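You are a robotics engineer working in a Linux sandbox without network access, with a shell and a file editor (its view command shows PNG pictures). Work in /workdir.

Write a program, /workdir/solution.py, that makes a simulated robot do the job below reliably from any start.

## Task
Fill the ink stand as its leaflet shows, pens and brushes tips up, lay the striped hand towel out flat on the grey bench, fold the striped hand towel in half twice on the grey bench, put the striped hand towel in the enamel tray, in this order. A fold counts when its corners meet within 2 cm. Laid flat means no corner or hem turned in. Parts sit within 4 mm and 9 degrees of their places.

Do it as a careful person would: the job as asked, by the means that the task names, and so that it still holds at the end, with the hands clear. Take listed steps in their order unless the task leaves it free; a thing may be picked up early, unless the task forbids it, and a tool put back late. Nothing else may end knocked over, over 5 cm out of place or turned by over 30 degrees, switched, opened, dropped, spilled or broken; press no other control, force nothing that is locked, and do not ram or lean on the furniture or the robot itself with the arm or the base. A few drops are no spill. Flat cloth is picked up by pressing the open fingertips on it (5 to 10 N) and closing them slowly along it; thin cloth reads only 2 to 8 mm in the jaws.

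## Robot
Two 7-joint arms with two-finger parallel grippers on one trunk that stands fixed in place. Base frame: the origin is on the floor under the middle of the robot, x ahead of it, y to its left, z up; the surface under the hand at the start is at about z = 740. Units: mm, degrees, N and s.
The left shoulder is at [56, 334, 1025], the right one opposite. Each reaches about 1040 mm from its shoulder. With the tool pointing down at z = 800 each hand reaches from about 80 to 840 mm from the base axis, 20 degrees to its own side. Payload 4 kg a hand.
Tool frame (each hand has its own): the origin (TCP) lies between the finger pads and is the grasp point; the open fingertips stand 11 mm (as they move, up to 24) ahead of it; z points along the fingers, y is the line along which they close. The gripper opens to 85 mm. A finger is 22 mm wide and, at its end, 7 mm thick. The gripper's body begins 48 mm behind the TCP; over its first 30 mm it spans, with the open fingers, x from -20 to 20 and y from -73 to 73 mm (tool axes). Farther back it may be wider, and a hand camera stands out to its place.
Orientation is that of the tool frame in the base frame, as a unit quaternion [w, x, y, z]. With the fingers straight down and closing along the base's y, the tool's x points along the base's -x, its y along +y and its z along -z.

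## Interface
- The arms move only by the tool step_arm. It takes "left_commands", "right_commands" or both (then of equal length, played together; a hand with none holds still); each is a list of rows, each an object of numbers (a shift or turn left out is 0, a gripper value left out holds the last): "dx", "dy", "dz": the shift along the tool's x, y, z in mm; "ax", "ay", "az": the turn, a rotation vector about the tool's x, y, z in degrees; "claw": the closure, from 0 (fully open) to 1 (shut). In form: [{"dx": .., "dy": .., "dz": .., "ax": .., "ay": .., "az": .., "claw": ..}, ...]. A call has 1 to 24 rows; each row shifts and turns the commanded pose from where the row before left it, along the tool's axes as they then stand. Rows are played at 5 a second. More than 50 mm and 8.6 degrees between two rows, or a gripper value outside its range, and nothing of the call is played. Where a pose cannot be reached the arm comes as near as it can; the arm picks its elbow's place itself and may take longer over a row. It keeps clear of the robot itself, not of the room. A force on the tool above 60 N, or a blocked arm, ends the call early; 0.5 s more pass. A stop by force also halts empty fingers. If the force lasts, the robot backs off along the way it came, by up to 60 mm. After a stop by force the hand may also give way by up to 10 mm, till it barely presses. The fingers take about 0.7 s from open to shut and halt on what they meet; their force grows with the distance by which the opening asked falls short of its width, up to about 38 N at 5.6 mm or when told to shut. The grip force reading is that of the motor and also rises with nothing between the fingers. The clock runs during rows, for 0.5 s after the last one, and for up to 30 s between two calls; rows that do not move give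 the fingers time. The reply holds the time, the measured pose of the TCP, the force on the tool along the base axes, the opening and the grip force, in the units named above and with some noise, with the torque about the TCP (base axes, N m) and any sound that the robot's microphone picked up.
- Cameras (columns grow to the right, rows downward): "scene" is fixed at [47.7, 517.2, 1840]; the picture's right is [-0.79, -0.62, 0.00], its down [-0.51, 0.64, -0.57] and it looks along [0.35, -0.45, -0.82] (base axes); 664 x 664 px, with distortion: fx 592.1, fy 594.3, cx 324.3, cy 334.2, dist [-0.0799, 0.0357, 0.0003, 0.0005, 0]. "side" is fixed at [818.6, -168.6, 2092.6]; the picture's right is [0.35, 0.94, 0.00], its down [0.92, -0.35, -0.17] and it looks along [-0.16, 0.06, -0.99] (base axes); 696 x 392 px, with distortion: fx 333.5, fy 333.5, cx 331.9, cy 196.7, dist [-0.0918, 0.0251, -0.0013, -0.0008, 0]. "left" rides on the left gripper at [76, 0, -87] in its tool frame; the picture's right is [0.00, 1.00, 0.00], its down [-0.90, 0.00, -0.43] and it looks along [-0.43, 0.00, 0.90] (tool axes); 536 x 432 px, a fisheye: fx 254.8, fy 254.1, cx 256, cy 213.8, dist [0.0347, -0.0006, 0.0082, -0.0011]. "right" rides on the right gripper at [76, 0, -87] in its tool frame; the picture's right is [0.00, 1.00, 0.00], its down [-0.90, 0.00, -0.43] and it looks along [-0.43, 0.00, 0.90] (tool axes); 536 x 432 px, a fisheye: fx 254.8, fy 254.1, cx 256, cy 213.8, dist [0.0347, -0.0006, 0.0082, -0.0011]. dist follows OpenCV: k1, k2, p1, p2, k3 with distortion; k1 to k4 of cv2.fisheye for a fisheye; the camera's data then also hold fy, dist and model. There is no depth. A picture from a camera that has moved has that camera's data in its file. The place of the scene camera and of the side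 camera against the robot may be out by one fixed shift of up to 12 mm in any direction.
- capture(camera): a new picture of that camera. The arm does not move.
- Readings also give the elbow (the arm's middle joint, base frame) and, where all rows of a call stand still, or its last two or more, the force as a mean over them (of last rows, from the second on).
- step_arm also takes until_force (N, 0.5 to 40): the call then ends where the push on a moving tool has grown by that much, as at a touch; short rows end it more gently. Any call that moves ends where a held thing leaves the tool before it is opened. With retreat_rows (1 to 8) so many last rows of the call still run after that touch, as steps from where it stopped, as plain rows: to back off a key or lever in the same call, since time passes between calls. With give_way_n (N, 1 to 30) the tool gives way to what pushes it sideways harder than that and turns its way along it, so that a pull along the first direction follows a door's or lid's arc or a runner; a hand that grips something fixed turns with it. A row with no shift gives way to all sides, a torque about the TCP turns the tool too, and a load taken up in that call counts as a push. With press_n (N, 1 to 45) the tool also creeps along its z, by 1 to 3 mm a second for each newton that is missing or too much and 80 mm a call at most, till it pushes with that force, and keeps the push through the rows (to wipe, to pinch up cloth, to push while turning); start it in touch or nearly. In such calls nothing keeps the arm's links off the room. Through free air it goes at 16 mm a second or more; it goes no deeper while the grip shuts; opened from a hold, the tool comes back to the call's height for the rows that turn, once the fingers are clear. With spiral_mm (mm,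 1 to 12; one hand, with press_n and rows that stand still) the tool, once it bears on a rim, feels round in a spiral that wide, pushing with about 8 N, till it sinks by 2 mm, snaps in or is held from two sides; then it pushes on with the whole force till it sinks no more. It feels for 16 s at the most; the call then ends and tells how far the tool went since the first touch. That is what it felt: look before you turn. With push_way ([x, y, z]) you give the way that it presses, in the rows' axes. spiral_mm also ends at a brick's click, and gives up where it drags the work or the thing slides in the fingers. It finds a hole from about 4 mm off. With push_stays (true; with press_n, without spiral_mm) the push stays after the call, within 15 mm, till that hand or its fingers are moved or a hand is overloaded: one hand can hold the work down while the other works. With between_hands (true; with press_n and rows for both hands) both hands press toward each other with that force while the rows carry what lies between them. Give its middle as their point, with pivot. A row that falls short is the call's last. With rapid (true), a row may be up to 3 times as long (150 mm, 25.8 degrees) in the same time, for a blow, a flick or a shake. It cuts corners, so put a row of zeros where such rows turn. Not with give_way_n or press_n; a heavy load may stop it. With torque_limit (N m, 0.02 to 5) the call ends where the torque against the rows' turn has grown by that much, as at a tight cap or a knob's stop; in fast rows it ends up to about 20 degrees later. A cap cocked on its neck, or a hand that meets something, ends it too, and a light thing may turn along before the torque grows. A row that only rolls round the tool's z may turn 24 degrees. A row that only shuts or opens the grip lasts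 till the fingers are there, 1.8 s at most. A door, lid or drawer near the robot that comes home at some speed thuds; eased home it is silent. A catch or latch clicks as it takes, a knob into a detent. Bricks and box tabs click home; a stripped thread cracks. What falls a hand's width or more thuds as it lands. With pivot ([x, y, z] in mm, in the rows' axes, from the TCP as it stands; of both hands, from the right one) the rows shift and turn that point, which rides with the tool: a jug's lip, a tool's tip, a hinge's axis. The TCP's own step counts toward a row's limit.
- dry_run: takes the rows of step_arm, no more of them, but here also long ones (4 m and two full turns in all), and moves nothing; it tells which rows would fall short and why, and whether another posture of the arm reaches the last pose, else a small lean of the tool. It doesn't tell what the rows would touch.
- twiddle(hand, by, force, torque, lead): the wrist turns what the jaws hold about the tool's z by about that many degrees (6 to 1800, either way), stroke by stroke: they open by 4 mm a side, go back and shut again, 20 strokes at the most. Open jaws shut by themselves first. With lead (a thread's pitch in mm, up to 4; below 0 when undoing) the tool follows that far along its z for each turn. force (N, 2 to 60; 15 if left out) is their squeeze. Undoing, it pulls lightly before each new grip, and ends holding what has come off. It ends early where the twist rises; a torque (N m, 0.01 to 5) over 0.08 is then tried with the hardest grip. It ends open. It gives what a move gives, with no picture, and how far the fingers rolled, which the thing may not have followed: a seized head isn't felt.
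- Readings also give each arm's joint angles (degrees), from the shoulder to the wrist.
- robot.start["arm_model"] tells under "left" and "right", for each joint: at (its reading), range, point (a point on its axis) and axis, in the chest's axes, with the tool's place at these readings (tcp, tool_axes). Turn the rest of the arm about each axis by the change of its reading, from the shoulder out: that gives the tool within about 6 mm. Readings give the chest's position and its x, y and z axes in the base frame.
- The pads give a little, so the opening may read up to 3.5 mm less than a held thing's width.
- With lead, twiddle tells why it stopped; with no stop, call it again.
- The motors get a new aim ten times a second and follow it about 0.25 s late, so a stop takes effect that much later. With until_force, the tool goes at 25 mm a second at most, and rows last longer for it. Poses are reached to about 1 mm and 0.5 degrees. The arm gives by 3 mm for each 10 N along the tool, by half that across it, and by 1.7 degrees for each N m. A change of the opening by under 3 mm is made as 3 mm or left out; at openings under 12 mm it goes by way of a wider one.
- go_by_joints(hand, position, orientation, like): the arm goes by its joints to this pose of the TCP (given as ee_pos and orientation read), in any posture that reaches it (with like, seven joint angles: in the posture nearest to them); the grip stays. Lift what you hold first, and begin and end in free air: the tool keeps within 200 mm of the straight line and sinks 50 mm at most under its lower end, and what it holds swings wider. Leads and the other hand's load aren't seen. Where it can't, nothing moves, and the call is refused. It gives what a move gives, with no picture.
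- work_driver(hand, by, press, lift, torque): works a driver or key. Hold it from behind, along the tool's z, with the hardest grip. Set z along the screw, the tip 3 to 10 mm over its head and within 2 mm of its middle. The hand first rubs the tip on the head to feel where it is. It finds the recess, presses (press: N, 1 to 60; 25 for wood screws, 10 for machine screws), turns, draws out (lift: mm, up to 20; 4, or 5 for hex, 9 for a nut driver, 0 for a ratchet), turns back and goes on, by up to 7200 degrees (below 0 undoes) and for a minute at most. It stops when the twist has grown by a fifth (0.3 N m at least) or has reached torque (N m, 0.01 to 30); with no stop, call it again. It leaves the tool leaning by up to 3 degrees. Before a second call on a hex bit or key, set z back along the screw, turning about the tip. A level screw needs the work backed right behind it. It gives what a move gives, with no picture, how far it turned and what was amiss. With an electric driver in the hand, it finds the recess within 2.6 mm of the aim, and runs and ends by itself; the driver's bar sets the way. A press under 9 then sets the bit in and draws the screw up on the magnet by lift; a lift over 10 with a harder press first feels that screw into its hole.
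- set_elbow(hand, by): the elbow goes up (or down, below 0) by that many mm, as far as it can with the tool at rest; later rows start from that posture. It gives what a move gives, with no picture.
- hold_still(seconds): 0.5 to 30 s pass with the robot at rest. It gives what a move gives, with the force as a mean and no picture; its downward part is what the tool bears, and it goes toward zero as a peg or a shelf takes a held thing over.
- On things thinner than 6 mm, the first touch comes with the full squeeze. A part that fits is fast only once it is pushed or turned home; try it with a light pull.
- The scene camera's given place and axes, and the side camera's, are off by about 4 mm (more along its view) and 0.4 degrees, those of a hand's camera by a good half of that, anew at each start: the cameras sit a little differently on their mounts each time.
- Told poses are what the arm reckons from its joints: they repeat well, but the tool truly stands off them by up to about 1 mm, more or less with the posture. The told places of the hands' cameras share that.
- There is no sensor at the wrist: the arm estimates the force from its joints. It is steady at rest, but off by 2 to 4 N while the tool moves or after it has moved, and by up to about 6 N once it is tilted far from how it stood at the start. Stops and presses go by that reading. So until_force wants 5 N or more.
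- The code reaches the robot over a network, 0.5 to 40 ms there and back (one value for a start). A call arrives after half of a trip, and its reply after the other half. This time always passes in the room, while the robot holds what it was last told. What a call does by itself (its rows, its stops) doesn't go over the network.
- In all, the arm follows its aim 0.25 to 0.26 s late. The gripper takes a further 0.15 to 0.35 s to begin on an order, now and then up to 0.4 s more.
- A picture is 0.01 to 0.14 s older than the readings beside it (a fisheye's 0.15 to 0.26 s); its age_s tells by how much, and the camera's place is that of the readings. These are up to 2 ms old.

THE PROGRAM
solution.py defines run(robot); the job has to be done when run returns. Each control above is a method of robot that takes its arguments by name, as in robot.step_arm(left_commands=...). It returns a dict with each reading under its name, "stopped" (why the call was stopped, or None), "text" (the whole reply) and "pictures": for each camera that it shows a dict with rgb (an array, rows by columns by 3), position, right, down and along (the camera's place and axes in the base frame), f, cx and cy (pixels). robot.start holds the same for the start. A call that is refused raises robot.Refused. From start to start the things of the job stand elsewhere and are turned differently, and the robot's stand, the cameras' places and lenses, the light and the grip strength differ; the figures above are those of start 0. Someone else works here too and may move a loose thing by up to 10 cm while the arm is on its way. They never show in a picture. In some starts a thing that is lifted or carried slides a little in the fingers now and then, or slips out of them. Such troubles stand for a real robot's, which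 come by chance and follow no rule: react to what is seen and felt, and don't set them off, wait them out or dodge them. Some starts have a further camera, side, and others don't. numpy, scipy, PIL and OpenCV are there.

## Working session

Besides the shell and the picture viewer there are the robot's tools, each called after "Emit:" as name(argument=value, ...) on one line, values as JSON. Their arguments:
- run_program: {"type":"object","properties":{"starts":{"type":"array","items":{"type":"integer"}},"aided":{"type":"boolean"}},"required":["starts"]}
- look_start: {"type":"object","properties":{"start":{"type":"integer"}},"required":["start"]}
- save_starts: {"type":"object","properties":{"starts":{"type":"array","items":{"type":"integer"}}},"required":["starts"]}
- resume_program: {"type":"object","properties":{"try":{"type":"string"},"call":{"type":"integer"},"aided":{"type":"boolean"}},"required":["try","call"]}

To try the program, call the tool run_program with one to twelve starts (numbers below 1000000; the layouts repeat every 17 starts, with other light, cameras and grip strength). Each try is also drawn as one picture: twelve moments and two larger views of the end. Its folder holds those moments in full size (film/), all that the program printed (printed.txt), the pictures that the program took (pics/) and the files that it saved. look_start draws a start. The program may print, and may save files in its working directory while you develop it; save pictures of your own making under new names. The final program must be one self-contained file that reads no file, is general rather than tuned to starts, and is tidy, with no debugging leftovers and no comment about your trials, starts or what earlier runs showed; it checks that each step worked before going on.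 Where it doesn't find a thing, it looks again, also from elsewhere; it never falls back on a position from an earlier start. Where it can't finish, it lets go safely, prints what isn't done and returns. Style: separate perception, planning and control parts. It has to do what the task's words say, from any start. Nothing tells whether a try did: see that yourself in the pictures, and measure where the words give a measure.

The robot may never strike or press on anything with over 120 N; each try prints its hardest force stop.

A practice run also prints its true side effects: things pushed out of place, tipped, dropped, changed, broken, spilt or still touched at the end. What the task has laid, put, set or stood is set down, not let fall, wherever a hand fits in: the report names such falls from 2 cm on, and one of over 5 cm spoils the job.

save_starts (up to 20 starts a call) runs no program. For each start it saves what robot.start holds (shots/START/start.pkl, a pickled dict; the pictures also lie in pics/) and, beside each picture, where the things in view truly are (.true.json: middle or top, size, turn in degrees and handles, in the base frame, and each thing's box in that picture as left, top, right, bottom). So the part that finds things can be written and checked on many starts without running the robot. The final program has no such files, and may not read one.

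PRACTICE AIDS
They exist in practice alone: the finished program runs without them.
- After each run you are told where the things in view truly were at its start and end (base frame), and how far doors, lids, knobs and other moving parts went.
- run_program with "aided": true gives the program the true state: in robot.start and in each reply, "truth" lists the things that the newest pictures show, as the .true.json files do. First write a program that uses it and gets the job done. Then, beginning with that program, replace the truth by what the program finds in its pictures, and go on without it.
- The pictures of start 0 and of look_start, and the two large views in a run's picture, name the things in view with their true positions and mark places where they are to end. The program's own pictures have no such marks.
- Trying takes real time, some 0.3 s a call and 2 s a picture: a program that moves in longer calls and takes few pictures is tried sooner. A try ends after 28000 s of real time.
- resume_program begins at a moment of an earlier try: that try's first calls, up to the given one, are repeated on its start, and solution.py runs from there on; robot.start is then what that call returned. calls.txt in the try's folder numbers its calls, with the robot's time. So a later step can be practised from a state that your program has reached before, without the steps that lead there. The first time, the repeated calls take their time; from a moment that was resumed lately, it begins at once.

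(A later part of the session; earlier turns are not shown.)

```bash
cd /workdir; cat src/e3_towel.py
```

```text
class TowelWork:
    """Looking at the towel and taking hold of it, for the three steps that handle it."""

    def __init__(self, worker):
        self.worker, self.hands = worker, worker.hands
        self.holds = {}
        self.settle()

    @property
    def scene(self):
        return self.worker.scene

    def settle(self):
        """Choose where the towel is to lie, from the latest survey."""
        self.solid = Relief(self.scene, towel=False)
        self.place = flat_place(self.solid, self.scene)
        self.edge = level_frame((self.scene.front, self.place.point[1]), BENCH_Z, 0.0)

    def inspect(self, hand, middle=None):
        """The towel and its free corners, from two looks."""
        middle, cloths = self.place.point[:2] if middle is None else middle, []
        if not self.holds:
            self.worker.make_way_for(hand, Relief(self.scene))
        for aside in (70.0, -20.0):
            pose = viewpoint(hand, self.solid, middle + [0.0, aside * SIDE[hand]], 345.0, 0.0, tilts=(8.0, 20.0))
            if pose is not None:
                self.worker.reach(hand, pose, Relief(self.scene), opening=85.0)
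            cloths.append(Cloth(self.worker.look(hand), self.scene, middle))
        corners = [seen_twice(first, second, corner) for first, second in zip(cloths, cloths[::-1]) for corner in first.corners()]
        corners.sort(key=lambda corner: -corner.score)
        corners = [corner for index, corner in enumerate(corners) if all(distance(corner.point, other.point) > 15.0 for other in corners[:index])]
        self.scene.towel_seen(cloths[-1])
        note("inspect", hand, cloths[-1], corners)
        return cloths[-1], corners

    def easiest(self, holds, route_for):
        """Of several holds for one hand, the one that strains the arm least on the route to come."""
        def strain(hold):
            path = path_through(hold.hand, [hold.tool, hold.tool, *route_for(hold)])
            return max(-2.0, self.hands.arms[hold.hand].best_posture(self.hands.joints(hold.hand), path, self.solid.wall)[1])

        return min(holds, key=strain) if len(holds) > 1 else holds[0]

    def holding(self, hand):
        return hand in self.holds and 0.5 < self.hands.opening(hand) < 30.0

    def take(self, holds, route_for):
        """Pinch the towel with one hand or both; tell whether all have hold."""
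        hands, relief = self.hands, Relief(self.scene)
        if len(holds) == 1 and not self.holds:
            self.worker.make_way_for(holds[0].hand, relief)
        for hold in sorted(holds, key=lambda hold: hold.hand != "right"):
            above = hold.tool.shifted(UP * (35.0 if hold.corner else 75.0))
            if not self.worker.reach(hold.hand, above, relief, opening=hold.opening, then=[hold.tool, *route_for(hold)]):
                return False
        self.worker.pinch({hold.hand: hold.tool for hold in holds}, holds[0].opening, {hold.hand: hold.shift for hold in holds})
        self.holds.update({hold.hand: hold for hold in holds})
        note("took", {hold.hand: (hands.opening(hold.hand), hold.corner and (hold.corner.free, kind_of(hold.corner)[1] * SIDE[hold.hand])) for hold in holds})
        return all(self.holding(hold.hand) for hold in holds)

    def carry(self, route_for, step=25.0, **options):
        """Take every holding hand along its route; tell whether they all got there with the towel."""
        stopped = self.hands.follow({hand: route_for(hold) for hand, hold in self.holds.items()}, step=step, **options)
        return stopped is None and all(map(self.holding, self.holds))

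    def shake(self, swing):
        """Loosen the folds of the hanging towel."""
        aim = dict(self.hands.aim)
        return self.carry(lambda hold: [aim[hold.hand].shifted(np.multiply(swing, share)) for share in (1, -1, 1, -1, 1, -1, 0, 0)], 140.0, rapid=True)

    def let_go(self, *hands):
        if hands:
            self.hands.stay(hands, 2, opening=30.0)
            self.hands.follow({hand: [self.hands.aim[hand].shifted(UP * 60.0 - self.hands.aim[hand].axes[:, 2] * 30.0)] for hand in hands}, step=25.0)
        for hand in hands:
            del self.holds[hand]

    def give_up_holds(self):
        """Whatever still hangs from the hands is first laid in the middle of its place."""
        hands, place = self.hands, self.place
        for _ in range(3):
            self.let_go(*[hand for hand in self.holds if not self.holding(hand)])
            tips = [tip_of(hands.aim[hand]) for hand in self.holds]
            if all(tip[2] < BENCH_Z + 30.0 and tip[0] > self.scene.front + 10.0 for tip in tips):
                break
            if len(tips) == 2:
                span = distance(*tips) - 15.0
                self.carry(lambda hold: [*diagonal_route(hold, place, span, True)[:-1], hold.pose(place, 85.0, span / 2, 20.0)])
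                continue
            self.worker.make_way_for(next(iter(self.holds)), Relief(self.scene))
            drawn_out = tips[0][2] < BENCH_Z + 70.0 and tips[0][0] > self.scene.front + 30.0
            self.carry(lambda hold: ([] if drawn_out else raise_route(hold, place, hands.aim[hold.hand]) + draw_route(hold, place))
                       + [hold.pose(place, 20.0, 150.0, 18.0, (10.0, 0.0))])
        self.let_go(*self.holds)


class Spreader:
    """The second step: find the two corners of a long hem, let the towel hang from them and lay it out."""

    def __init__(self, work):
        self.work, self.hands = work, work.hands

    def run(self):
        """The frame of the towel once it lies flat on the bench."""
        work, slid = self.work, False
        middle = work.scene.towel_middle()
        for _ in range(ROUNDS):
            cloth, corners = work.inspect("right", middle)
            middle, flat = None, flat_frame(cloth, corners)
            if flat is not None and (slid or footprint(flat, (TOWEL_WIDTH, TOWEL_LENGTH))[:, 0].min() > work.scene.front + 2.0):
                return flat
            slid = flat is not None
            corners = [corner for corner in corners if corner.score > 0.55 and corner.height < 14.0]
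            pair = self.long_pair(corners)
            if slid:
                self.slide(flat, work.place)
            elif pair is None:
                self.work_from_one_corner(cloth, corners)
            elif work.take(pair, self.spread_route):
                self.stretch_and_lay()
            work.give_up_holds()
        raise Unfinished("the towel is not laid out flat")

    def spread_route(self, hold):
        return [hang_pose(hold, self.work.place, LONG_SPAN), *edge_route(hold, self.work.edge, LONG_SPAN)]

    def long_pair(self, corners):
        """Holds for both hands on two corners whose long hems point at each other."""
        work, pairs = self.work, []
        for left in corners:
            for right in corners:
                across = left.point - right.point
                skew = max(angle_between(right.long, across), angle_between(left.long, -across))
                if left.striped != right.striped and 160.0 < np.linalg.norm(across) < TOWEL_LENGTH + 12.0 and across[1] > 0.5 * abs(across[0]) and skew < 60.0:
                    pairs.append((0.01 * skew - left.score - right.score, left, right))
        for _, left, right in sorted(pairs, key=lambda pair: pair[0]):
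            holds = [corner_holds(hand, corner, work.solid, work.scene) for hand, corner in zip(HANDS, (left, right))]
            if all(holds):
                pair = [work.easiest(choices, self.spread_route) for choices in holds]
                if hands_apart(pair[0].tool, pair[1].tool) > 35.0:
                    return pair
        return None

    def work_from_one_corner(self, cloth, corners):
        """The right hand keeps one corner while the left tries others. Drawn out, the towel ends in a corner;
        stretched between those two and laid down, it shows the other two."""
        work, place = self.work, self.work.place

        def route(hold):
            return raise_route(hold, place, hold.tool) + draw_route(hold, place) + self.spread_route(hold)

        choices = [corner_holds("right", corner, work.solid, work.scene) for corner in sorted(corners, key=lambda corner: -corner_merit(corner))]
        choices += [plain_holds("right", point, work.solid, work.scene) for point in cloth.tips()]
        anchor = next((work.easiest(holds, route) for holds in choices if holds), None)
        if anchor is None or not work.take([anchor], route) or not work.carry(lambda hold: raise_route(hold, place, hold.tool), 30.0):
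            return
        note("raised")
        if SHAKE and not work.shake([0.0, 35.0, 45.0]):
            return
        note("shaken")
        if not work.carry(lambda hold: draw_route(hold, place), 30.0) or anchor.corner is None or self.hands.opening("right") > 4.5:
            return
        for _ in range(3):
            second = self.second_hold(anchor, *work.inspect("left"))
            if second is None:
                return
            if not work.take([second], self.spread_route):
                work.let_go(*work.holds.keys() & {"left"})
            elif not self.stretch_and_lay():
                return

    def second_hold(self, anchor, cloth, corners):
        """A hold for the left hand on the other corner of the held hem, or else on the far end of the towel."""
        work, held = self.work, self.hands.aim["right"]
        others = [corner for corner in corners if corner.striped != anchor.corner.striped and corner.score > 0.5 and corner.height < 14.0]
        others.sort(key=lambda corner: (distance(corner.point, held.point) > TOWEL_LENGTH + 5.0) - corner_merit(corner))
        choices = [corner_holds("left", corner, work.solid, work.scene) for corner in others]
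        choices += [plain_holds("left", point, work.solid, work.scene) for point in sorted(cloth.tips(), key=lambda point: -distance(point, held.point))[:2]]
        choices = [[hold for hold in holds if hands_apart(hold.tool, held) > 35.0 and distance(hold.tool.point, held.point) > 170.0] for holds in choices]
        return next((work.easiest(holds, self.spread_route) for holds in choices if holds), None)

    def stretch(self):
        """Lift the towel, pull it taut and shake it; the span between the hands, or None."""
        work, hands, place = self.work, self.hands, self.work.place
        span = np.clip(distance(hands.aim["left"].point, hands.aim["right"].point) - 25.0, 235.0, 370.0)
        if not work.carry(lambda hold: [hang_pose(hold, place, span)]):
            return None
        hands.rest()
        work.carry(lambda hold: [hang_pose(hold, place, 435.0)], 5.0, until_force=6.0)
        span = distance(tip_of(hands.pose("left")), tip_of(hands.pose("right"))) - 6.0
        note("stretched", span)
        if all(map(work.holding, HANDS)) and work.carry(lambda hold: [hang_pose(hold, place, span - 35.0)]) and work.shake([50.0, 0.0, 35.0]):
            note("shaken")
            return span
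        return None

    def stretch_and_lay(self):
        """Lay down what the hands hold. Unless it was a long hem, the right hand keeps its hold and True is returned."""
        work, place = self.work, self.work.place
        span = self.stretch()
        if span is None:
            return False
        if abs(span - LONG_SPAN) < 35.0:
            if not work.carry(lambda hold: edge_route(hold, work.edge, span)[:2]):
                return False
            if self.trails_open():
                self.lay_over_edge(span)
                return False
        away = kind_of(work.holds["right"].corner)[1] < 0
        if not work.carry(lambda hold: [hang_pose(hold, place, span), *diagonal_route(hold, place, span, away)]):
            return False
        work.let_go("left")
        return True

    def trails_open(self):
        """Whether the whole lower hem trails far behind the hands, so that the towel will stay on the bench when let go."""
        for hand in HANDS:
            tip = tip_of(self.hands.aim[hand])[:2]
            cloth = Cloth(self.work.worker.look(hand), self.work.scene, tip + [60.0, -100.0 * SIDE[hand]])
            wide = cloth.covers(tip + grid([70.0, 100.0, 125.0], -SIDE[hand] * np.array([35.0, 90.0, 150.0])))
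            note("trail", hand, cloth, wide, [int(cloth.plan.xy[:, 0, 0][cloth.mask[:, int(cloth.plan.cells(tip - [0, SIDE[hand] * y])[0])]].max(initial=0) - tip[0]) for y in (35, 90, 150)])
            if not wide:
                return False
        return True

    def lay_over_edge(self, span):
        """A pinched hem stays turned in. Let go over the bench's edge it falls open, and the towel is then slid back."""
        work = self.work
        if work.carry(lambda hold: edge_route(hold, work.edge, span)[2:]):
            self.hands.stay(HANDS, 4, opening=34.0)
            self.hands.follow({hand: [self.hands.aim[hand].shifted(UP * 50.0)] for hand in HANDS}, step=20.0)
            work.holds.clear()
            note("released")
            self.slide(work.edge.shifted([TOWEL_WIDTH / 2 - PAST_EDGE - 52.0, 0.0, 0.0]), work.place.shifted([5.0, 0.0, 0.0]))

    def slide(self, frame, goal):
        """Draw the open towel from one frame to another under the closed fingertips of both hands."""
        work, hands, poses = self.work, self.hands, {}
        for hand in HANDS:
            spot = [TOWEL_WIDTH / 2 - 45.0, SIDE[hand] * (TOWEL_LENGTH / 2 - 48.0), 0.0]
            poses[hand] = sliding_poses(hand, frame.place(spot), goal.place(spot), facing_and_lean(hand, hands.aim[hand].axes)[0], work.solid)
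        for hand in HANDS[::-1]:
            if poses[hand] is None or not work.worker.reach(hand, poses[hand][0].shifted(UP * 25.0), work.solid, opening=0.0, then=poses[hand]):
                return
        hands.follow({hand: poses[hand][:1] for hand in HANDS}, until_force=8.0)
        hands.stay(HANDS, 4, press_n=6.0)
        hands.follow({hand: [hands.aim[hand].shifted(end.point - start.point)] for hand, (start, end) in poses.items()}, step=10.0, press_n=6.0)
        hands.follow({hand: [hands.aim[hand].shifted(UP * 40.0)] for hand in HANDS}, step=20.0)
        hands.forget_press(HANDS)
        note("slid")


class Folder:
    """The last two steps. A fold is made by lifting the towel at its middle line and laying it down again."""

    def __init__(self, work):
        self.work, self.hands = work, work.hands

    def drape(self, plan):
        """Lay down what the hands hold and let go; tell whether that went through."""
        work = self.work
        done = work.carry(lambda hold: plan.route(hold)[:-7], 20.0)
        note("fold hangs")
        done = done and work.carry(lambda hold: plan.route(hold)[-7:], 20.0)
        note("fold laid", done, plan.lean, plan.end, plan.spare(work.holds.values(), work.solid))
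        if done:
            self.hands.stay(work.holds, 2, opening=plan.opening)
            self.hands.follow({hand: plan.retreat(hold) for hand, hold in work.holds.items()}, step=15.0)
            work.holds.clear()
        return done

    def outline(self, middle, along):
        """The frame of the folded towel, with x along its long side near the heading `along`, its length and its width."""
        work = self.work
        work.worker.look_down("right", middle, 345.0, Relief(work.scene), facing=0.0, tilts=(8.0, 20.0))
        cloth = Cloth(work.worker.look("right"), work.scene, middle, BENCH_Z + 5.0)
        work.scene.towel_seen(cloth)
        middle, angle, length, width = cloth.plan.rectangle(cloth.mask)
        note("fold seen", cloth, angle, length, width, 100 * cloth.area / length / width)
        return level_frame(middle, BENCH_Z, wrap(angle, 180.0, along)), length, width

    def fold_once(self, flat):
        """Along the towel's length, with the crease away from the robot."""
        work, front, place = self.work, self.work.scene.front, self.work.place
        span = LONG_SPAN - 2.0
        choices = [square_holds(hand, flat.place([0.0, SIDE[hand] * span / 2, 0.0])[:2], flat, 44.0, work.solid, work.scene) for hand in HANDS]
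        if not all(choices):
            return None
        ahead = max(front + 155.0, 385.0) - place.point[0]
        plans = [Drape(flat, level_frame(place.place([ahead - less, 0.0, 0.0]), BENCH_Z, place.yaw), span - 2.0, 114.0, 17.0, lean, front)
                 for lean in (43.0, 36.0, 29.0, 22.0) for less in (0.0, 20.0)]
        holds = [work.easiest(options, best_drape(plans, options[:1], work.solid).route) for options in choices]
        plan = best_drape(plans, holds, work.solid)
        return work.take(holds, plan.route) and self.drape(plan) and self.outline(place.place([ahead - 50.0, 0.0, 0.0])[:2], 90.0)

    def fold_again(self, strip, width):
        """Across the strip; the hands turn it in the air, so that this crease too ends away from the robot."""
        work, hands, front = self.work, self.hands, self.work.scene.front
        corner = level_frame(strip.place([0.0, 15.0 - width / 2, 0.0]), BENCH_Z, strip.yaw)
        left, right = tent_holds(corner, work.solid)
        span = np.hypot(TENT_SPAN, TENT_SLOPE) - 2.0
        side = max(work.place.point[1], -55.0)
        plan = best_drape([Drape(corner.shifted(corner.axes[:, 1] * span / 2), level_frame((front + ahead, side + aside), BENCH_Z, 0.0), span, 160.0, 25.0, lean, front)
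                           for lean in (36.0, 29.0, 22.0, 15.0) for ahead in (178.0,) for aside in (0.0, 30.0)], [left, right], work.solid)
        pinch = Hold("right", tip_pose(at(corner.point, BENCH_Z + 5.0), strip.yaw - 90.0), right.opening, np.zeros(2), False, None, right.tilt)
        if not (work.take([pinch], lambda hold: [right.tool, *plan.route(hold)]) and work.carry(lambda hold: [right.tool], 12.0)):
            return None
        note("fold tent")
        aside = left.tool.shifted(corner.axes[:, 1] * 45.0 + UP * 40.0)
        if not work.worker.reach("left", aside, Relief(work.scene), opening=left.opening, then=[left.tool, *plan.route(left)]):
            return None
        snap('a')
        hands.move("left", left.tool, step=20.0)
        snap('b')
        hands.stay(["left"], 4, opening=0.0)
        work.holds["left"] = left
        note("fold held", hands.opening("left"), hands.opening("right"))
        return work.holding("left") and self.drape(plan) and self.outline(plan.end.place([-75.0, 0.0, 0.0])[:2], 0.0)

    def push(self, packet, length, shift):
        """Push the folded towel along its length towards the robot."""
        work, hands = self.work, self.hands
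        start, end = pushing_poses(packet, length, shift)
        if work.worker.travel("right", start.shifted(UP * 30.0), work.solid, opening=60.0, then=[start, end]):
            hands.move("right", start, until_force=8.0)
            hands.stay(["right"], 3, press_n=5.0)
            hands.move("right", hands.aim["right"].shifted(end.point - start.point), step=6.0, press_n=5.0)
            hands.move("right", hands.aim["right"].shifted(packet.axes[:, 0] * 12.0 + UP * 8.0), hands.aim["right"].shifted(packet.axes[:, 0] * 14.0 + UP * 45.0), step=15.0)
            hands.forget_press(["right"])

    def put_in_tray(self, packet, length):
        """The folded towel is carried by its open end, so that its layers cannot shift."""
        work, hands, tray, front = self.work, self.hands, self.work.scene.tray, self.work.scene.front
        tail = packet.place([-length / 2, 0.0, 0.0])
        self.push(packet, length, tail[0] - front + TAIL_OVERHANG)
        note("fold pushed")
        hold = Hold("right", None, 66.0, np.zeros(2))
        *approach, shut = tail_route(hold, level_frame((front, tail[1]), BENCH_Z, 0.0))
        yaw = wrap(tray.yaw, 180.0)
        plan = best_drape([Drape(level_frame((front + 40.0, tail[1]), BENCH_Z, 0.0), level_frame(tray.point[:2] + way(yaw) * 68.0, TRAY_FLOOR, yaw), 0.0, 165.0, 25.0, lean, front)
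                           for lean in (36.0, 29.0, 22.0, 15.0)], [hold], work.solid)
        if not work.worker.travel("right", approach[0], Relief(work.scene), opening=hold.opening, then=[*approach[1:], *plan.route(hold)[:1]]):
            return False
        hands.move("right", *approach[1:3], step=15.0)
        snap('c')
        hands.move("right", approach[3], step=8.0)
        snap('d')
        hands.play({"right": line_of("right", approach[3], shut, 8) + [shut] * 2}, np.r_[np.linspace(hold.opening, 0.0, 8), 0.0, 0.0])
        snap('e')
        work.holds["right"] = hold
        note("fold held", hands.opening("right"))
        return work.holding("right") and self.drape(plan)
```

```bash
cd /workdir; cat src/d_hands.py src/e1_work.py src/z_log.py src/y4.py src/y5.py src/y2.py
```

```text
# --------------------------------------------------------------------------------------
# Control: the arms
# --------------------------------------------------------------------------------------

class Hands:
    """Plays paths of tool poses on the arms and keeps track of the commanded poses."""

    ROWS_PER_CALL = 24

    def __init__(self, robot):
        self.robot = robot
        self.reading = robot.start
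        self.arms = {hand: Arm(robot.start, hand) for hand in HANDS}
        self.aim = {hand: self.pose(hand) for hand in HANDS}

    def pose(self, hand):
        w, x, y, z = self.reading[hand + "_orientation"]
        return Pose(np.array(self.reading[hand + "_ee_pos"], float), Rotation.from_quat([x, y, z, w]).as_matrix())

    def joints(self, hand):
        return np.array(self.reading[hand + "_joint angles"], float)

    def opening(self, hand):
        return float(self.reading[hand + "_gripper_width"])

    def force(self, hand):
        return np.array(self.reading[hand + "_wrist_force"], float)

    def picture(self, camera):
        return self.robot.capture(camera=camera)["pictures"][camera]

    def rest(self, seconds=0.5):
        self.reading = {**self.reading, **self.robot.hold_still(seconds=seconds)}

    def forget_press(self, hands):
        """After a press the commanded pose is not known; in free air it is the measured one."""
        for hand in hands:
            self.aim[hand] = Pose(self.pose(hand).point, self.aim[hand].axes)

    def swing(self, hand, goal, joints):
        """Go by the joints into a posture, in as many parts as keep each near a straight line."""
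        arm, first = self.arms[hand], self.joints(hand)
        bulge = np.linalg.norm(arm.links((first + joints) / 2)[0].point - (self.aim[hand].point + goal.point) / 2)
        parts = 1 + int(np.sqrt(bulge / 95.0))
        for part in range(1, parts + 1):
            like = first + (joints - first) * part / parts
            pose = goal if part == parts else arm.links(like)[0]
            x, y, z, w = Rotation.from_matrix(pose.axes).as_quat().tolist()
            try:
                reply = self.robot.go_by_joints(hand=hand, position=pose.point.tolist(), orientation=[w, x, y, z], like=like.tolist())
            except self.robot.Refused:
                continue
            self.reading = {**self.reading, **reply}
            self.aim[hand] = self.pose(hand)
            if reply["stopped"]:
                return

    def play(self, paths, openings=None, **options):
        """Play one pose per row for each hand in `paths`; return why it stopped, or None."""
        length = len(next(iter(paths.values())))
        for first in range(0, length, self.ROWS_PER_CALL):
            commands = {}
            for hand, path in paths.items():
                rows = []
                for index in range(first, min(length, first + self.ROWS_PER_CALL)):
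                    last, pose = self.aim[hand], path[index]
                    swing = Rotation.from_matrix(last.axes.T @ pose.axes).as_rotvec(degrees=True)
                    row = dict(zip(("dx", "dy", "dz", "ax", "ay", "az"), map(float, [*last.local(pose.point), *swing])))
                    if openings is not None:
                        row["claw"] = float(np.clip(1.0 - openings[index] / 85.0, 0.0, 1.0))
                    rows.append(row)
                    self.aim[hand] = pose
                commands[hand + "_commands"] = rows
            self.reading = self.robot.step_arm(**commands, **options)
            stopped = self.reading["stopped"] or ("out of reach" if "out of reach" in self.reading["text"] else None)
            for hand in paths:
                if stopped:
                    self.aim[hand] = self.pose(hand)
                elif "press_n" in options:
                    self.aim[hand] = Pose(self.pose(hand).point, self.aim[hand].axes)
            if stopped:
                return stopped
        return None

    def follow(self, routes, step=45.0, opening=None, **options):
        """Go through waypoints in straight lines; the hands pass theirs at the same time."""
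        paths = {hand: [] for hand in routes}
        last = dict(self.aim)
        for waypoints in zip(*routes.values()):
            goals = dict(zip(routes, waypoints))
            rows = max(rows_needed(hand, last[hand], goals[hand], step) for hand in routes)
            for hand in routes:
                paths[hand] += line_of(hand, last[hand], goals[hand], rows)
            last.update(goals)
        length = len(next(iter(paths.values())))
        return self.play(paths, None if opening is None else [opening] * length, **options)

    def move(self, hand, *waypoints, **options):
        return self.follow({hand: waypoints}, **options)

    def stay(self, hands, rows, opening=None, **options):
        paths = {hand: [self.aim[hand]] * rows for hand in hands}
        return self.play(paths, None if opening is None else [opening] * rows, **options)


class Unfinished(Exception):
    """A step of the job could not be done."""


class Worker:
    """Looking and moving about over the bench, for all steps of the job."""

    PARKED = {"left": Pose(np.array([380.0, 490.0, 1080.0]), tool_axes(-20.0)),
              "right": Pose(np.array([420.0, -390.0, 1080.0]), tool_axes(15.0))}

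    def __init__(self, robot):
        self.hands = Hands(robot)
        self.mount_error = {hand: np.zeros(6) for hand in HANDS}
        self.bench_tone = {hand: None for hand in HANDS}
        self.scene = None

    def look(self, hand):
        """A picture is a little older than its readings, so the arm first comes to rest."""
        hands = self.hands
        hands.rest()
        view = View(hands.picture(hand), hands.pose(hand), hands.opening(hand), self.mount_error[hand], self.bench_tone[hand])
        if self.bench_tone[hand] is None:
            self.bench_tone[hand] = view.bench_tone
        return view

    def reach(self, hand, goal, relief, load=None, opening=None, then=()):
        """Go up as far as the things on the way ask for, across, and down; tell whether the hand arrived.

        Where that, or the poses to come in `then`, would strain the arm, it crosses by its joints into a better posture.
        """
        hands, arm, start = self.hands, self.hands.arms[hand], self.hands.aim[hand]
        points = hand_points(85.0) if load is None else np.vstack([hand_points(40.0), load])
        level = crossing_level(hand, start, goal, relief, points)
        waypoints = [pose.at_height(level) for pose in (start, goal) if pose.point[2] < level] + [goal]
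        strain = arm.strain(hands.joints(hand), path_through(hand, [start, *waypoints, *then]), relief.wall)
        route = swing_route(hand, arm, hands.joints(hand), start, [goal, *then], level, relief, points) if strain > 0.0 else None
        if strain > 0: note("strain", hand, strain, route and route[3], route and route[2])
        if route is not None and route[3] < strain - 2.0:
            leaving, arrival, joints, _ = route
            if leaving.point[2] > start.point[2] + 1.0:
                hands.move(hand, leaving)
            hands.swing(hand, arrival, joints)
            if distance(hands.aim[hand].point, goal.point) < 10.0 and angle_between(hands.aim[hand].axes[:, 2], goal.axes[:, 2]) < 5.0:
                waypoints = [goal]
            else:
                waypoints = [hands.aim[hand].at_height(max(level, hands.aim[hand].point[2])), goal.at_height(max(level, goal.point[2])), goal]
        if len(waypoints) > 1 and strain > 0.0 and hands.move(hand, *waypoints[:-1], opening=opening):
            return False
        return hands.move(hand, *waypoints[-1 if strain > 0.0 else 0:], opening=opening) is None

    def make_way_for(self, hand, relief):
        other = "left" if hand == "right" else "right"
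        if np.linalg.norm(self.hands.aim[other].point - self.PARKED[other].point) > 20.0:
            self.reach(other, self.PARKED[other], relief)

    def travel(self, hand, goal, relief, load=None, opening=None, then=()):
        """Move one hand with the other out of its way."""
        self.make_way_for(hand, relief)
        return self.reach(hand, goal, relief, load, opening, then)

    def look_down(self, hand, point, height, relief, **options):
        pose = viewpoint(hand, relief, point, height, **options)
        if pose is None:
            return None
        load = options.get("load")
        self.travel(hand, pose, relief, load, opening=85.0 if load is None else None)
        return self.look(hand)

    def survey(self, aside=0.0):
        """Look over the whole bench from three places; `aside` shifts them for another try."""
        relief = Relief(self.scene)
        left, right, middle = (camera_above(hand, (x + 0.4 * aside, y + aside), 440.0, 0.0, 15.0)
                               for hand, x, y in (("left", 480.0, 280.0), ("right", 480.0, -350.0), ("right", 490.0, -70.0)))
        self.reach("right", right, relief, opening=85.0)
        self.reach("left", left, relief, opening=85.0)
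        views = [self.look("left"), self.look("right")]
        self.travel("right", middle, relief)
        views.append(self.look("right"))
        self.scene = read_scene(views, self.scene.seated if self.scene else set())
        return self.scene

    def pinch(self, tools, opening, inward=None):
        """Press the open fingertips on the cloth and close them slowly; tell whether every hand has hold of it.

        `inward` gives for each hand a level shift, made while the jaws close.
        """
        hands, rows = self.hands, int(opening / 6.0) + 1
        hands.follow({hand: [tool] for hand, tool in tools.items()}, until_force=10.0)
        hands.stay(tools, 5, press_n=9.0)
        shares = np.arange(1, rows + 1) / rows
        paths = {hand: [hands.aim[hand].shifted(at(inward[hand], 0.0) * share if inward else 0.0) for share in shares] for hand in tools}
        hands.play(paths, opening * (1.0 - shares), press_n=9.0)
        if max(hands.opening(hand) for hand in tools) > 4.5:
            hands.stay(tools, 4, opening=0.0, press_n=3.0)
        hands.follow({hand: [hands.aim[hand].shifted(UP * 12.0)] for hand in tools})
        hands.forget_press(tools)
        return all(0.5 < hands.opening(hand) < 18.0 for hand in tools)


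import sys as _sys, os as _os, re as _re, pickle as _pickle, time as _time
np.set_printoptions(precision=1, suppress=True, linewidth=220)
_logf = open('log.txt', 'w', buffering=1)
_print = print
def log(*a): _print(*a, file=_logf)
try: RUN, START = [int(a) for a in _re.findall(r'\d+', _os.path.basename(_os.getcwd()))[:2]]
except Exception: RUN = START = 0
LIMIT = 700
class Spy:
    def __init__(s, robot):
        if 'arm_model' not in robot.start: robot.start.update({k: v for k, v in _pickle.load(open('/workdir/shots/%d/start.pkl' % (START % 17), 'rb')).items() if k in ('arm_model',)})
        s.r = robot; s.start = robot.start; s.Refused = robot.Refused; s.n = 0; s.T = {}; s.last = robot.start; s.note(robot.start); s.t0 = _time.time()
    def note(s, o):
        for t in o.get('truth') or []: s.T[t['name']] = t
    def step_arm(s, **k):
        if s.last['t'] - s.start['t'] > LIMIT: raise TimeoutError('limit')
        o = s.r.step_arm(**k); s.n += 1; s.note(o); s.last = o
        opt = {a: (np.round(np.asarray(b, float), 2).tolist()) for a, b in k.items() if not a.endswith('_commands')}
        for h in HANDS:
            if h + '_commands' in k:
                ex = [l[:110] for l in o['text'].split('\n') if ('out of reach' in l or 'first touch' in l or 'sound' in l or 'short' in l or 'clear of' in l)]
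                el = o[h + '_elbow']; s.wall = s.T['grey bench']['top'][1] - 590 if 'grey bench' in s.T else -9999
                if el[2] < 1000 or el[1] < s.wall + 130: ex.append('ELBOW %s' % el)
                log('  #%d t%.0f %s' % (s.n, o['t'], h[0].upper()), len(k[h + '_commands']), np.array(o[h + '_ee_pos']), 'w%.1f' % o[h + '_gripper_width'], 'F', np.array(o[h + '_wrist_force']), opt or '', (o['stopped'] or '')[8:90], *ex)
        return o
    def capture(s, camera):
        o = s.r.capture(camera=camera); s.n += 1; s.note(o)
        rec = {k: v for k, v in s.last.items() if k.endswith(('_pos', '_orientation', '_width', 'angles'))}
        rec['truth'] = o.get('truth'); rec['tag'] = _sys._getframe(3).f_code.co_name + '<' + _sys._getframe(4).f_code.co_name; W = getattr(s, 'worker', None)
        if W and camera in HANDS: rec['mount'] = W.mount_error[camera]; rec['bench'] = W.bench_tone[camera]
        _pickle.dump(rec, open('cap%03d.pkl' % s.n, 'wb'))
        log('  #%d cap' % s.n, camera, rec['tag'], 'wall %.0f' % (_time.time() - s.t0))
        return o
    def __getattr__(s, n):
        f = getattr(s.r, n)
        def g(**k):
            try: o = f(**k)
            except s.Refused as e: log('* REFUSED', n, str(e)[:300]); raise
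            s.n += 1; s.note(o); s.last = {**s.last, **o}
            if n != 'hold_still': log('  #%d t%.0f' % (s.n, o.get('t', 0)), n, k.get('hand'), np.array(k.get('like', [])), np.array(o.get('%s_joint angles' % k.get('hand'), [])), o.get('stopped'))
            return o
        return g

def note(what, *a):
    T = SPY.T; out = []; part = None
    if sys_caller() in ('TowelWork', 'Spreader', 'Folder'): return towel_note(what, *a)
    for x in a:
        if isinstance(x, Part): part = x; out.append(x.colour)
        elif isinstance(x, Pose):
            t = T.get(part.name if part else 'ink stand')
            c = x.place(UP * part.shape.height / 2) if part else x.point - UP * 13
            out.append('%s yaw %.1f tilt %.0f' % (c, x.yaw, tilt_of(x)))
            if t: out.append('ERR %s %.1f' % (c - t['centre'], wrap(x.yaw - t['yaw'], 90)))
        elif isinstance(x, np.ndarray): out.append(np.array2string(x, precision=2))
        elif isinstance(x, float): out.append('%.2f' % x)
        else: out.append(x)
    if what == 'examine': out.append('c%.2f' % getattr(fit_part, 'miss', 0))
    if part and what in ('touch', 'spiral', 'seated', 'not seated', 'sight') and part.name in T and 'ink stand' in T:
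        t, st = T[part.name], T['ink stand']; F = level_frame(st['centre'], SEAT_Z + part.shape.height / 2, st['yaw'] + 90)
        out.append('TRUE off %s yaw %d tilt %d stand %s %s' % (F.local(t['centre']) - at(part.seat, 0), t['yaw'] - st['yaw'], t['tilt'], st['centre'][:2], st['yaw']))
    log('*', what, *out)

def sys_caller(): return type(_sys._getframe(2).f_locals.get('self')).__name__
def towel_note(what, *a):
    t = SPY.T.get('striped hand towel', {}); c = np.array(t.get('own_corners', np.zeros((4, 3))), float); out = []
    for x in a:
        if isinstance(x, Cloth):
            out.append('area %.2f' % (x.area / TOWEL_LENGTH / TOWEL_WIDTH)); cl = x
        elif isinstance(x, list) and x and isinstance(x[0], Corner):
            for k in x[:5]:
                d = np.linalg.norm(c[:, :2] - k.point, axis=1); i = d.argmin()
                if k.score > 0.4: out.append('%s%.2f h%.0f f%.0f %s' % ('S' if k.striped else 'C', k.score, k.height, k.free, 'c%d:%.0f' % (i, d[i]) if d[i] < 25 else 'FALSE'))
        elif isinstance(x, Pose): out.append('%s %.1f' % (x.point[:2], x.yaw))
        elif isinstance(x, float): out.append('%.1f' % x)
        else: out.append(x)
    if what in ('inspect', 'fold seen', 'trail'):
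        im = draw_cloth(cl, a[2] if what == 'inspect' else [], c); cv2.imwrite('i%03d.jpg' % SPY.n, im[..., ::-1])
    if what.startswith('fold'): out.append('meet %s' % np.array([np.linalg.norm(c[i] - c[j]) for i, j in ((0, 3), (1, 2), (0, 1), (2, 3), (0, 2), (1, 3))]).astype(int))
    if what == 'took':
        for h in a[0]:
            d = np.linalg.norm(c - tip_of(SPY.worker.hands.pose(h)), axis=1); out.append('%s->c%d:%.0f' % (h[0], d.argmin(), d.min()))
    log('*', '#%d t%.0f' % (SPY.n, SPY.last['t']), what, *out, '| open', t.get('lies_open'), 'top %.0f' % (t.get('top_z', 0) - 740), 'z', (c[:, 2] - 740).astype(int))
def draw_cloth(C, corners, truth):
    t = C.plan.tones; g = t[..., 0] - (t[..., 1] + t[..., 2]) / 3
    im = np.ascontiguousarray(np.uint8(np.clip(np.exp(np.stack([g + t[..., 1], g, g + t[..., 2]], -1)) * 125, 0, 255))); P = C.plan; q = lambda p: tuple(int(round(a)) for a in P.cells(p))
    for p in C.outline()[::3]: im[q(p)[1], q(p)[0]] = (255, 255, 0)
    corners = [c for c in corners if c.score > 0.4]
    for c in corners:
        col = (255, 0, 0) if c.striped else (0, 200, 0)
        cv2.line(im, q(c.point), q(c.point + c.long * 40), col, 1); cv2.line(im, q(c.point), q(c.point + c.short * 20), col, 1)
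    for i, p in enumerate(truth): cv2.circle(im, q(C.view.on_level(C.view.project(np.array(p)), P.z)), 5, [(255, 0, 0), (0, 160, 0), (255, 0, 255), (0, 0, 0)][i], 2)
    im = np.ascontiguousarray(im[::-1, ::-1]); H, W = im.shape[:2]
    for c in corners: u, v = q(c.point); cv2.putText(im, '%d h%d' % (c.score * 100, c.height), (W - u + 5, H - v - 5), 0, 0.55, (255, 255, 0), 1)
    im = np.ascontiguousarray(im[40:-40, 60:-60]); cv2.putText(im, '%d #%d' % (START, SPY.n), (5, 20), 0, 0.7, (255, 255, 255), 2)
    return im
ROUNDS=10; LIMIT=330; SHAKE=(START//17)%2
def run(robot):
    global SPY
    SPY=robot=Spy(robot); W=robot.worker=Worker(robot)
    try:
        W.survey(); W.scene.seated=set(PARTS)
        work=TowelWork(W); log('* place',work.place.point,work.place.yaw,W.scene.front)
        flat=Spreader(work).run(); log('* FLAT')
        Folder(work).run(flat); log('* DONE')
    except Unfinished as e: log('* UNFINISHED',e)
    except TimeoutError: log('* LIMIT')
    except Exception:
        import traceback; log('* CRASH', traceback.format_exc())
LIMIT=400
V=eval(open('/workdir/var.txt').read())
def corners(): return np.array(SPY.T['striped hand towel']['own_corners'], float)
def tell(what, F):
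    c=corners(); L=F.local(c); t=SPY.T['striped hand towel']
    log('*', what, 'w%.1f'%SPY.last['right_gripper_width'], 'tip', F.local(tip_of(SPY.worker.hands.pose('right'))).round().astype(int), ' '.join(str(p.round().astype(int)) for p in L), 'meet', np.array([np.linalg.norm(c[i]-c[j]) for i,j in ((0,3),(1,2),(0,1),(2,3),(0,2),(1,3))]).astype(int), 'top %d'%(t['top_z']-740), t['lies_open'])
def snap(name, cam='left'):
    SPY.worker.hands.rest(); o=SPY.r.capture(camera=cam); SPY.n+=1; cv2.imwrite(name+'.jpg', o['pictures'][cam]['rgb'][...,::-1])
def begin(robot):
    global SPY
    SPY=robot=Spy(robot); W=robot.worker=Worker(robot); f='/workdir/v/scene%d.pkl'%START
    import pickle
    if _os.path.exists(f):
        d,W.bench_tone=pickle.load(open(f,'rb'))
        def back(v):
            if isinstance(v,tuple) and v and v[0]=='Pose': return Pose(*v[1:])
            if isinstance(v,tuple) and v and v[0]=='Plan': p=Plan.__new__(Plan); p.__dict__=v[1]; return p
            return v
        W.scene=Scene(**{k:back(v) for k,v in d.items()})
    else:
        W.survey(); d={k:(('Pose',v.point,v.axes) if isinstance(v,Pose) else ('Plan',v.__dict__) if isinstance(v,Plan) else v) for k,v in W.scene.__dict__.items() if k not in ('spots','seated')}
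        pickle.dump((d,W.bench_tone),open(f,'wb'))
    W.scene.seated=set(PARTS); return W, TowelWork(W)
def run(robot):
    try: experiment(robot)
    except Exception:
        import traceback; log('* CRASH', traceback.format_exc())
def experiment(robot):
    W,work=begin(robot); H=W.hands; scene=W.scene; log('*',V); globals().update(V.get('g',{}))
    F=Folder(work); c=corners(); G=level_frame((scene.front,work.place.point[1]),BENCH_Z,0.)
    strip,l,w=F.outline(c.mean(0)[:2]+[60,0],90.)
    packet,l,w=F.fold_again(strip,w); tell('packet',G)
    W.reach('left',tip_pose(G.place([0,230,60]),-90,(0,60)),Relief(scene),opening=85.); W.PARKED=dict(W.PARKED,left=H.aim['left'])
    F.put_in_tray(packet,l); T=level_frame(scene.tray.point,TRAY_FLOOR,wrap(scene.tray.yaw,180.)); tell('free',T)
    W.reach('right',viewpoint('right',work.solid,T.point[:2],250.,0.,tilts=(8.,20.)),work.solid,opening=85.); snap('f','right')
def run(robot):
    global SPY
    SPY=robot=Spy(robot); W=robot.worker=Worker(robot)
    W.survey()
    try: StandFiller(W).run(); log('* DONE')
    except Unfinished as e: log('* UNFINISHED',e)
    except Exception:
        import traceback; log('* CRASH', traceback.format_exc()); return
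    W.survey()
```

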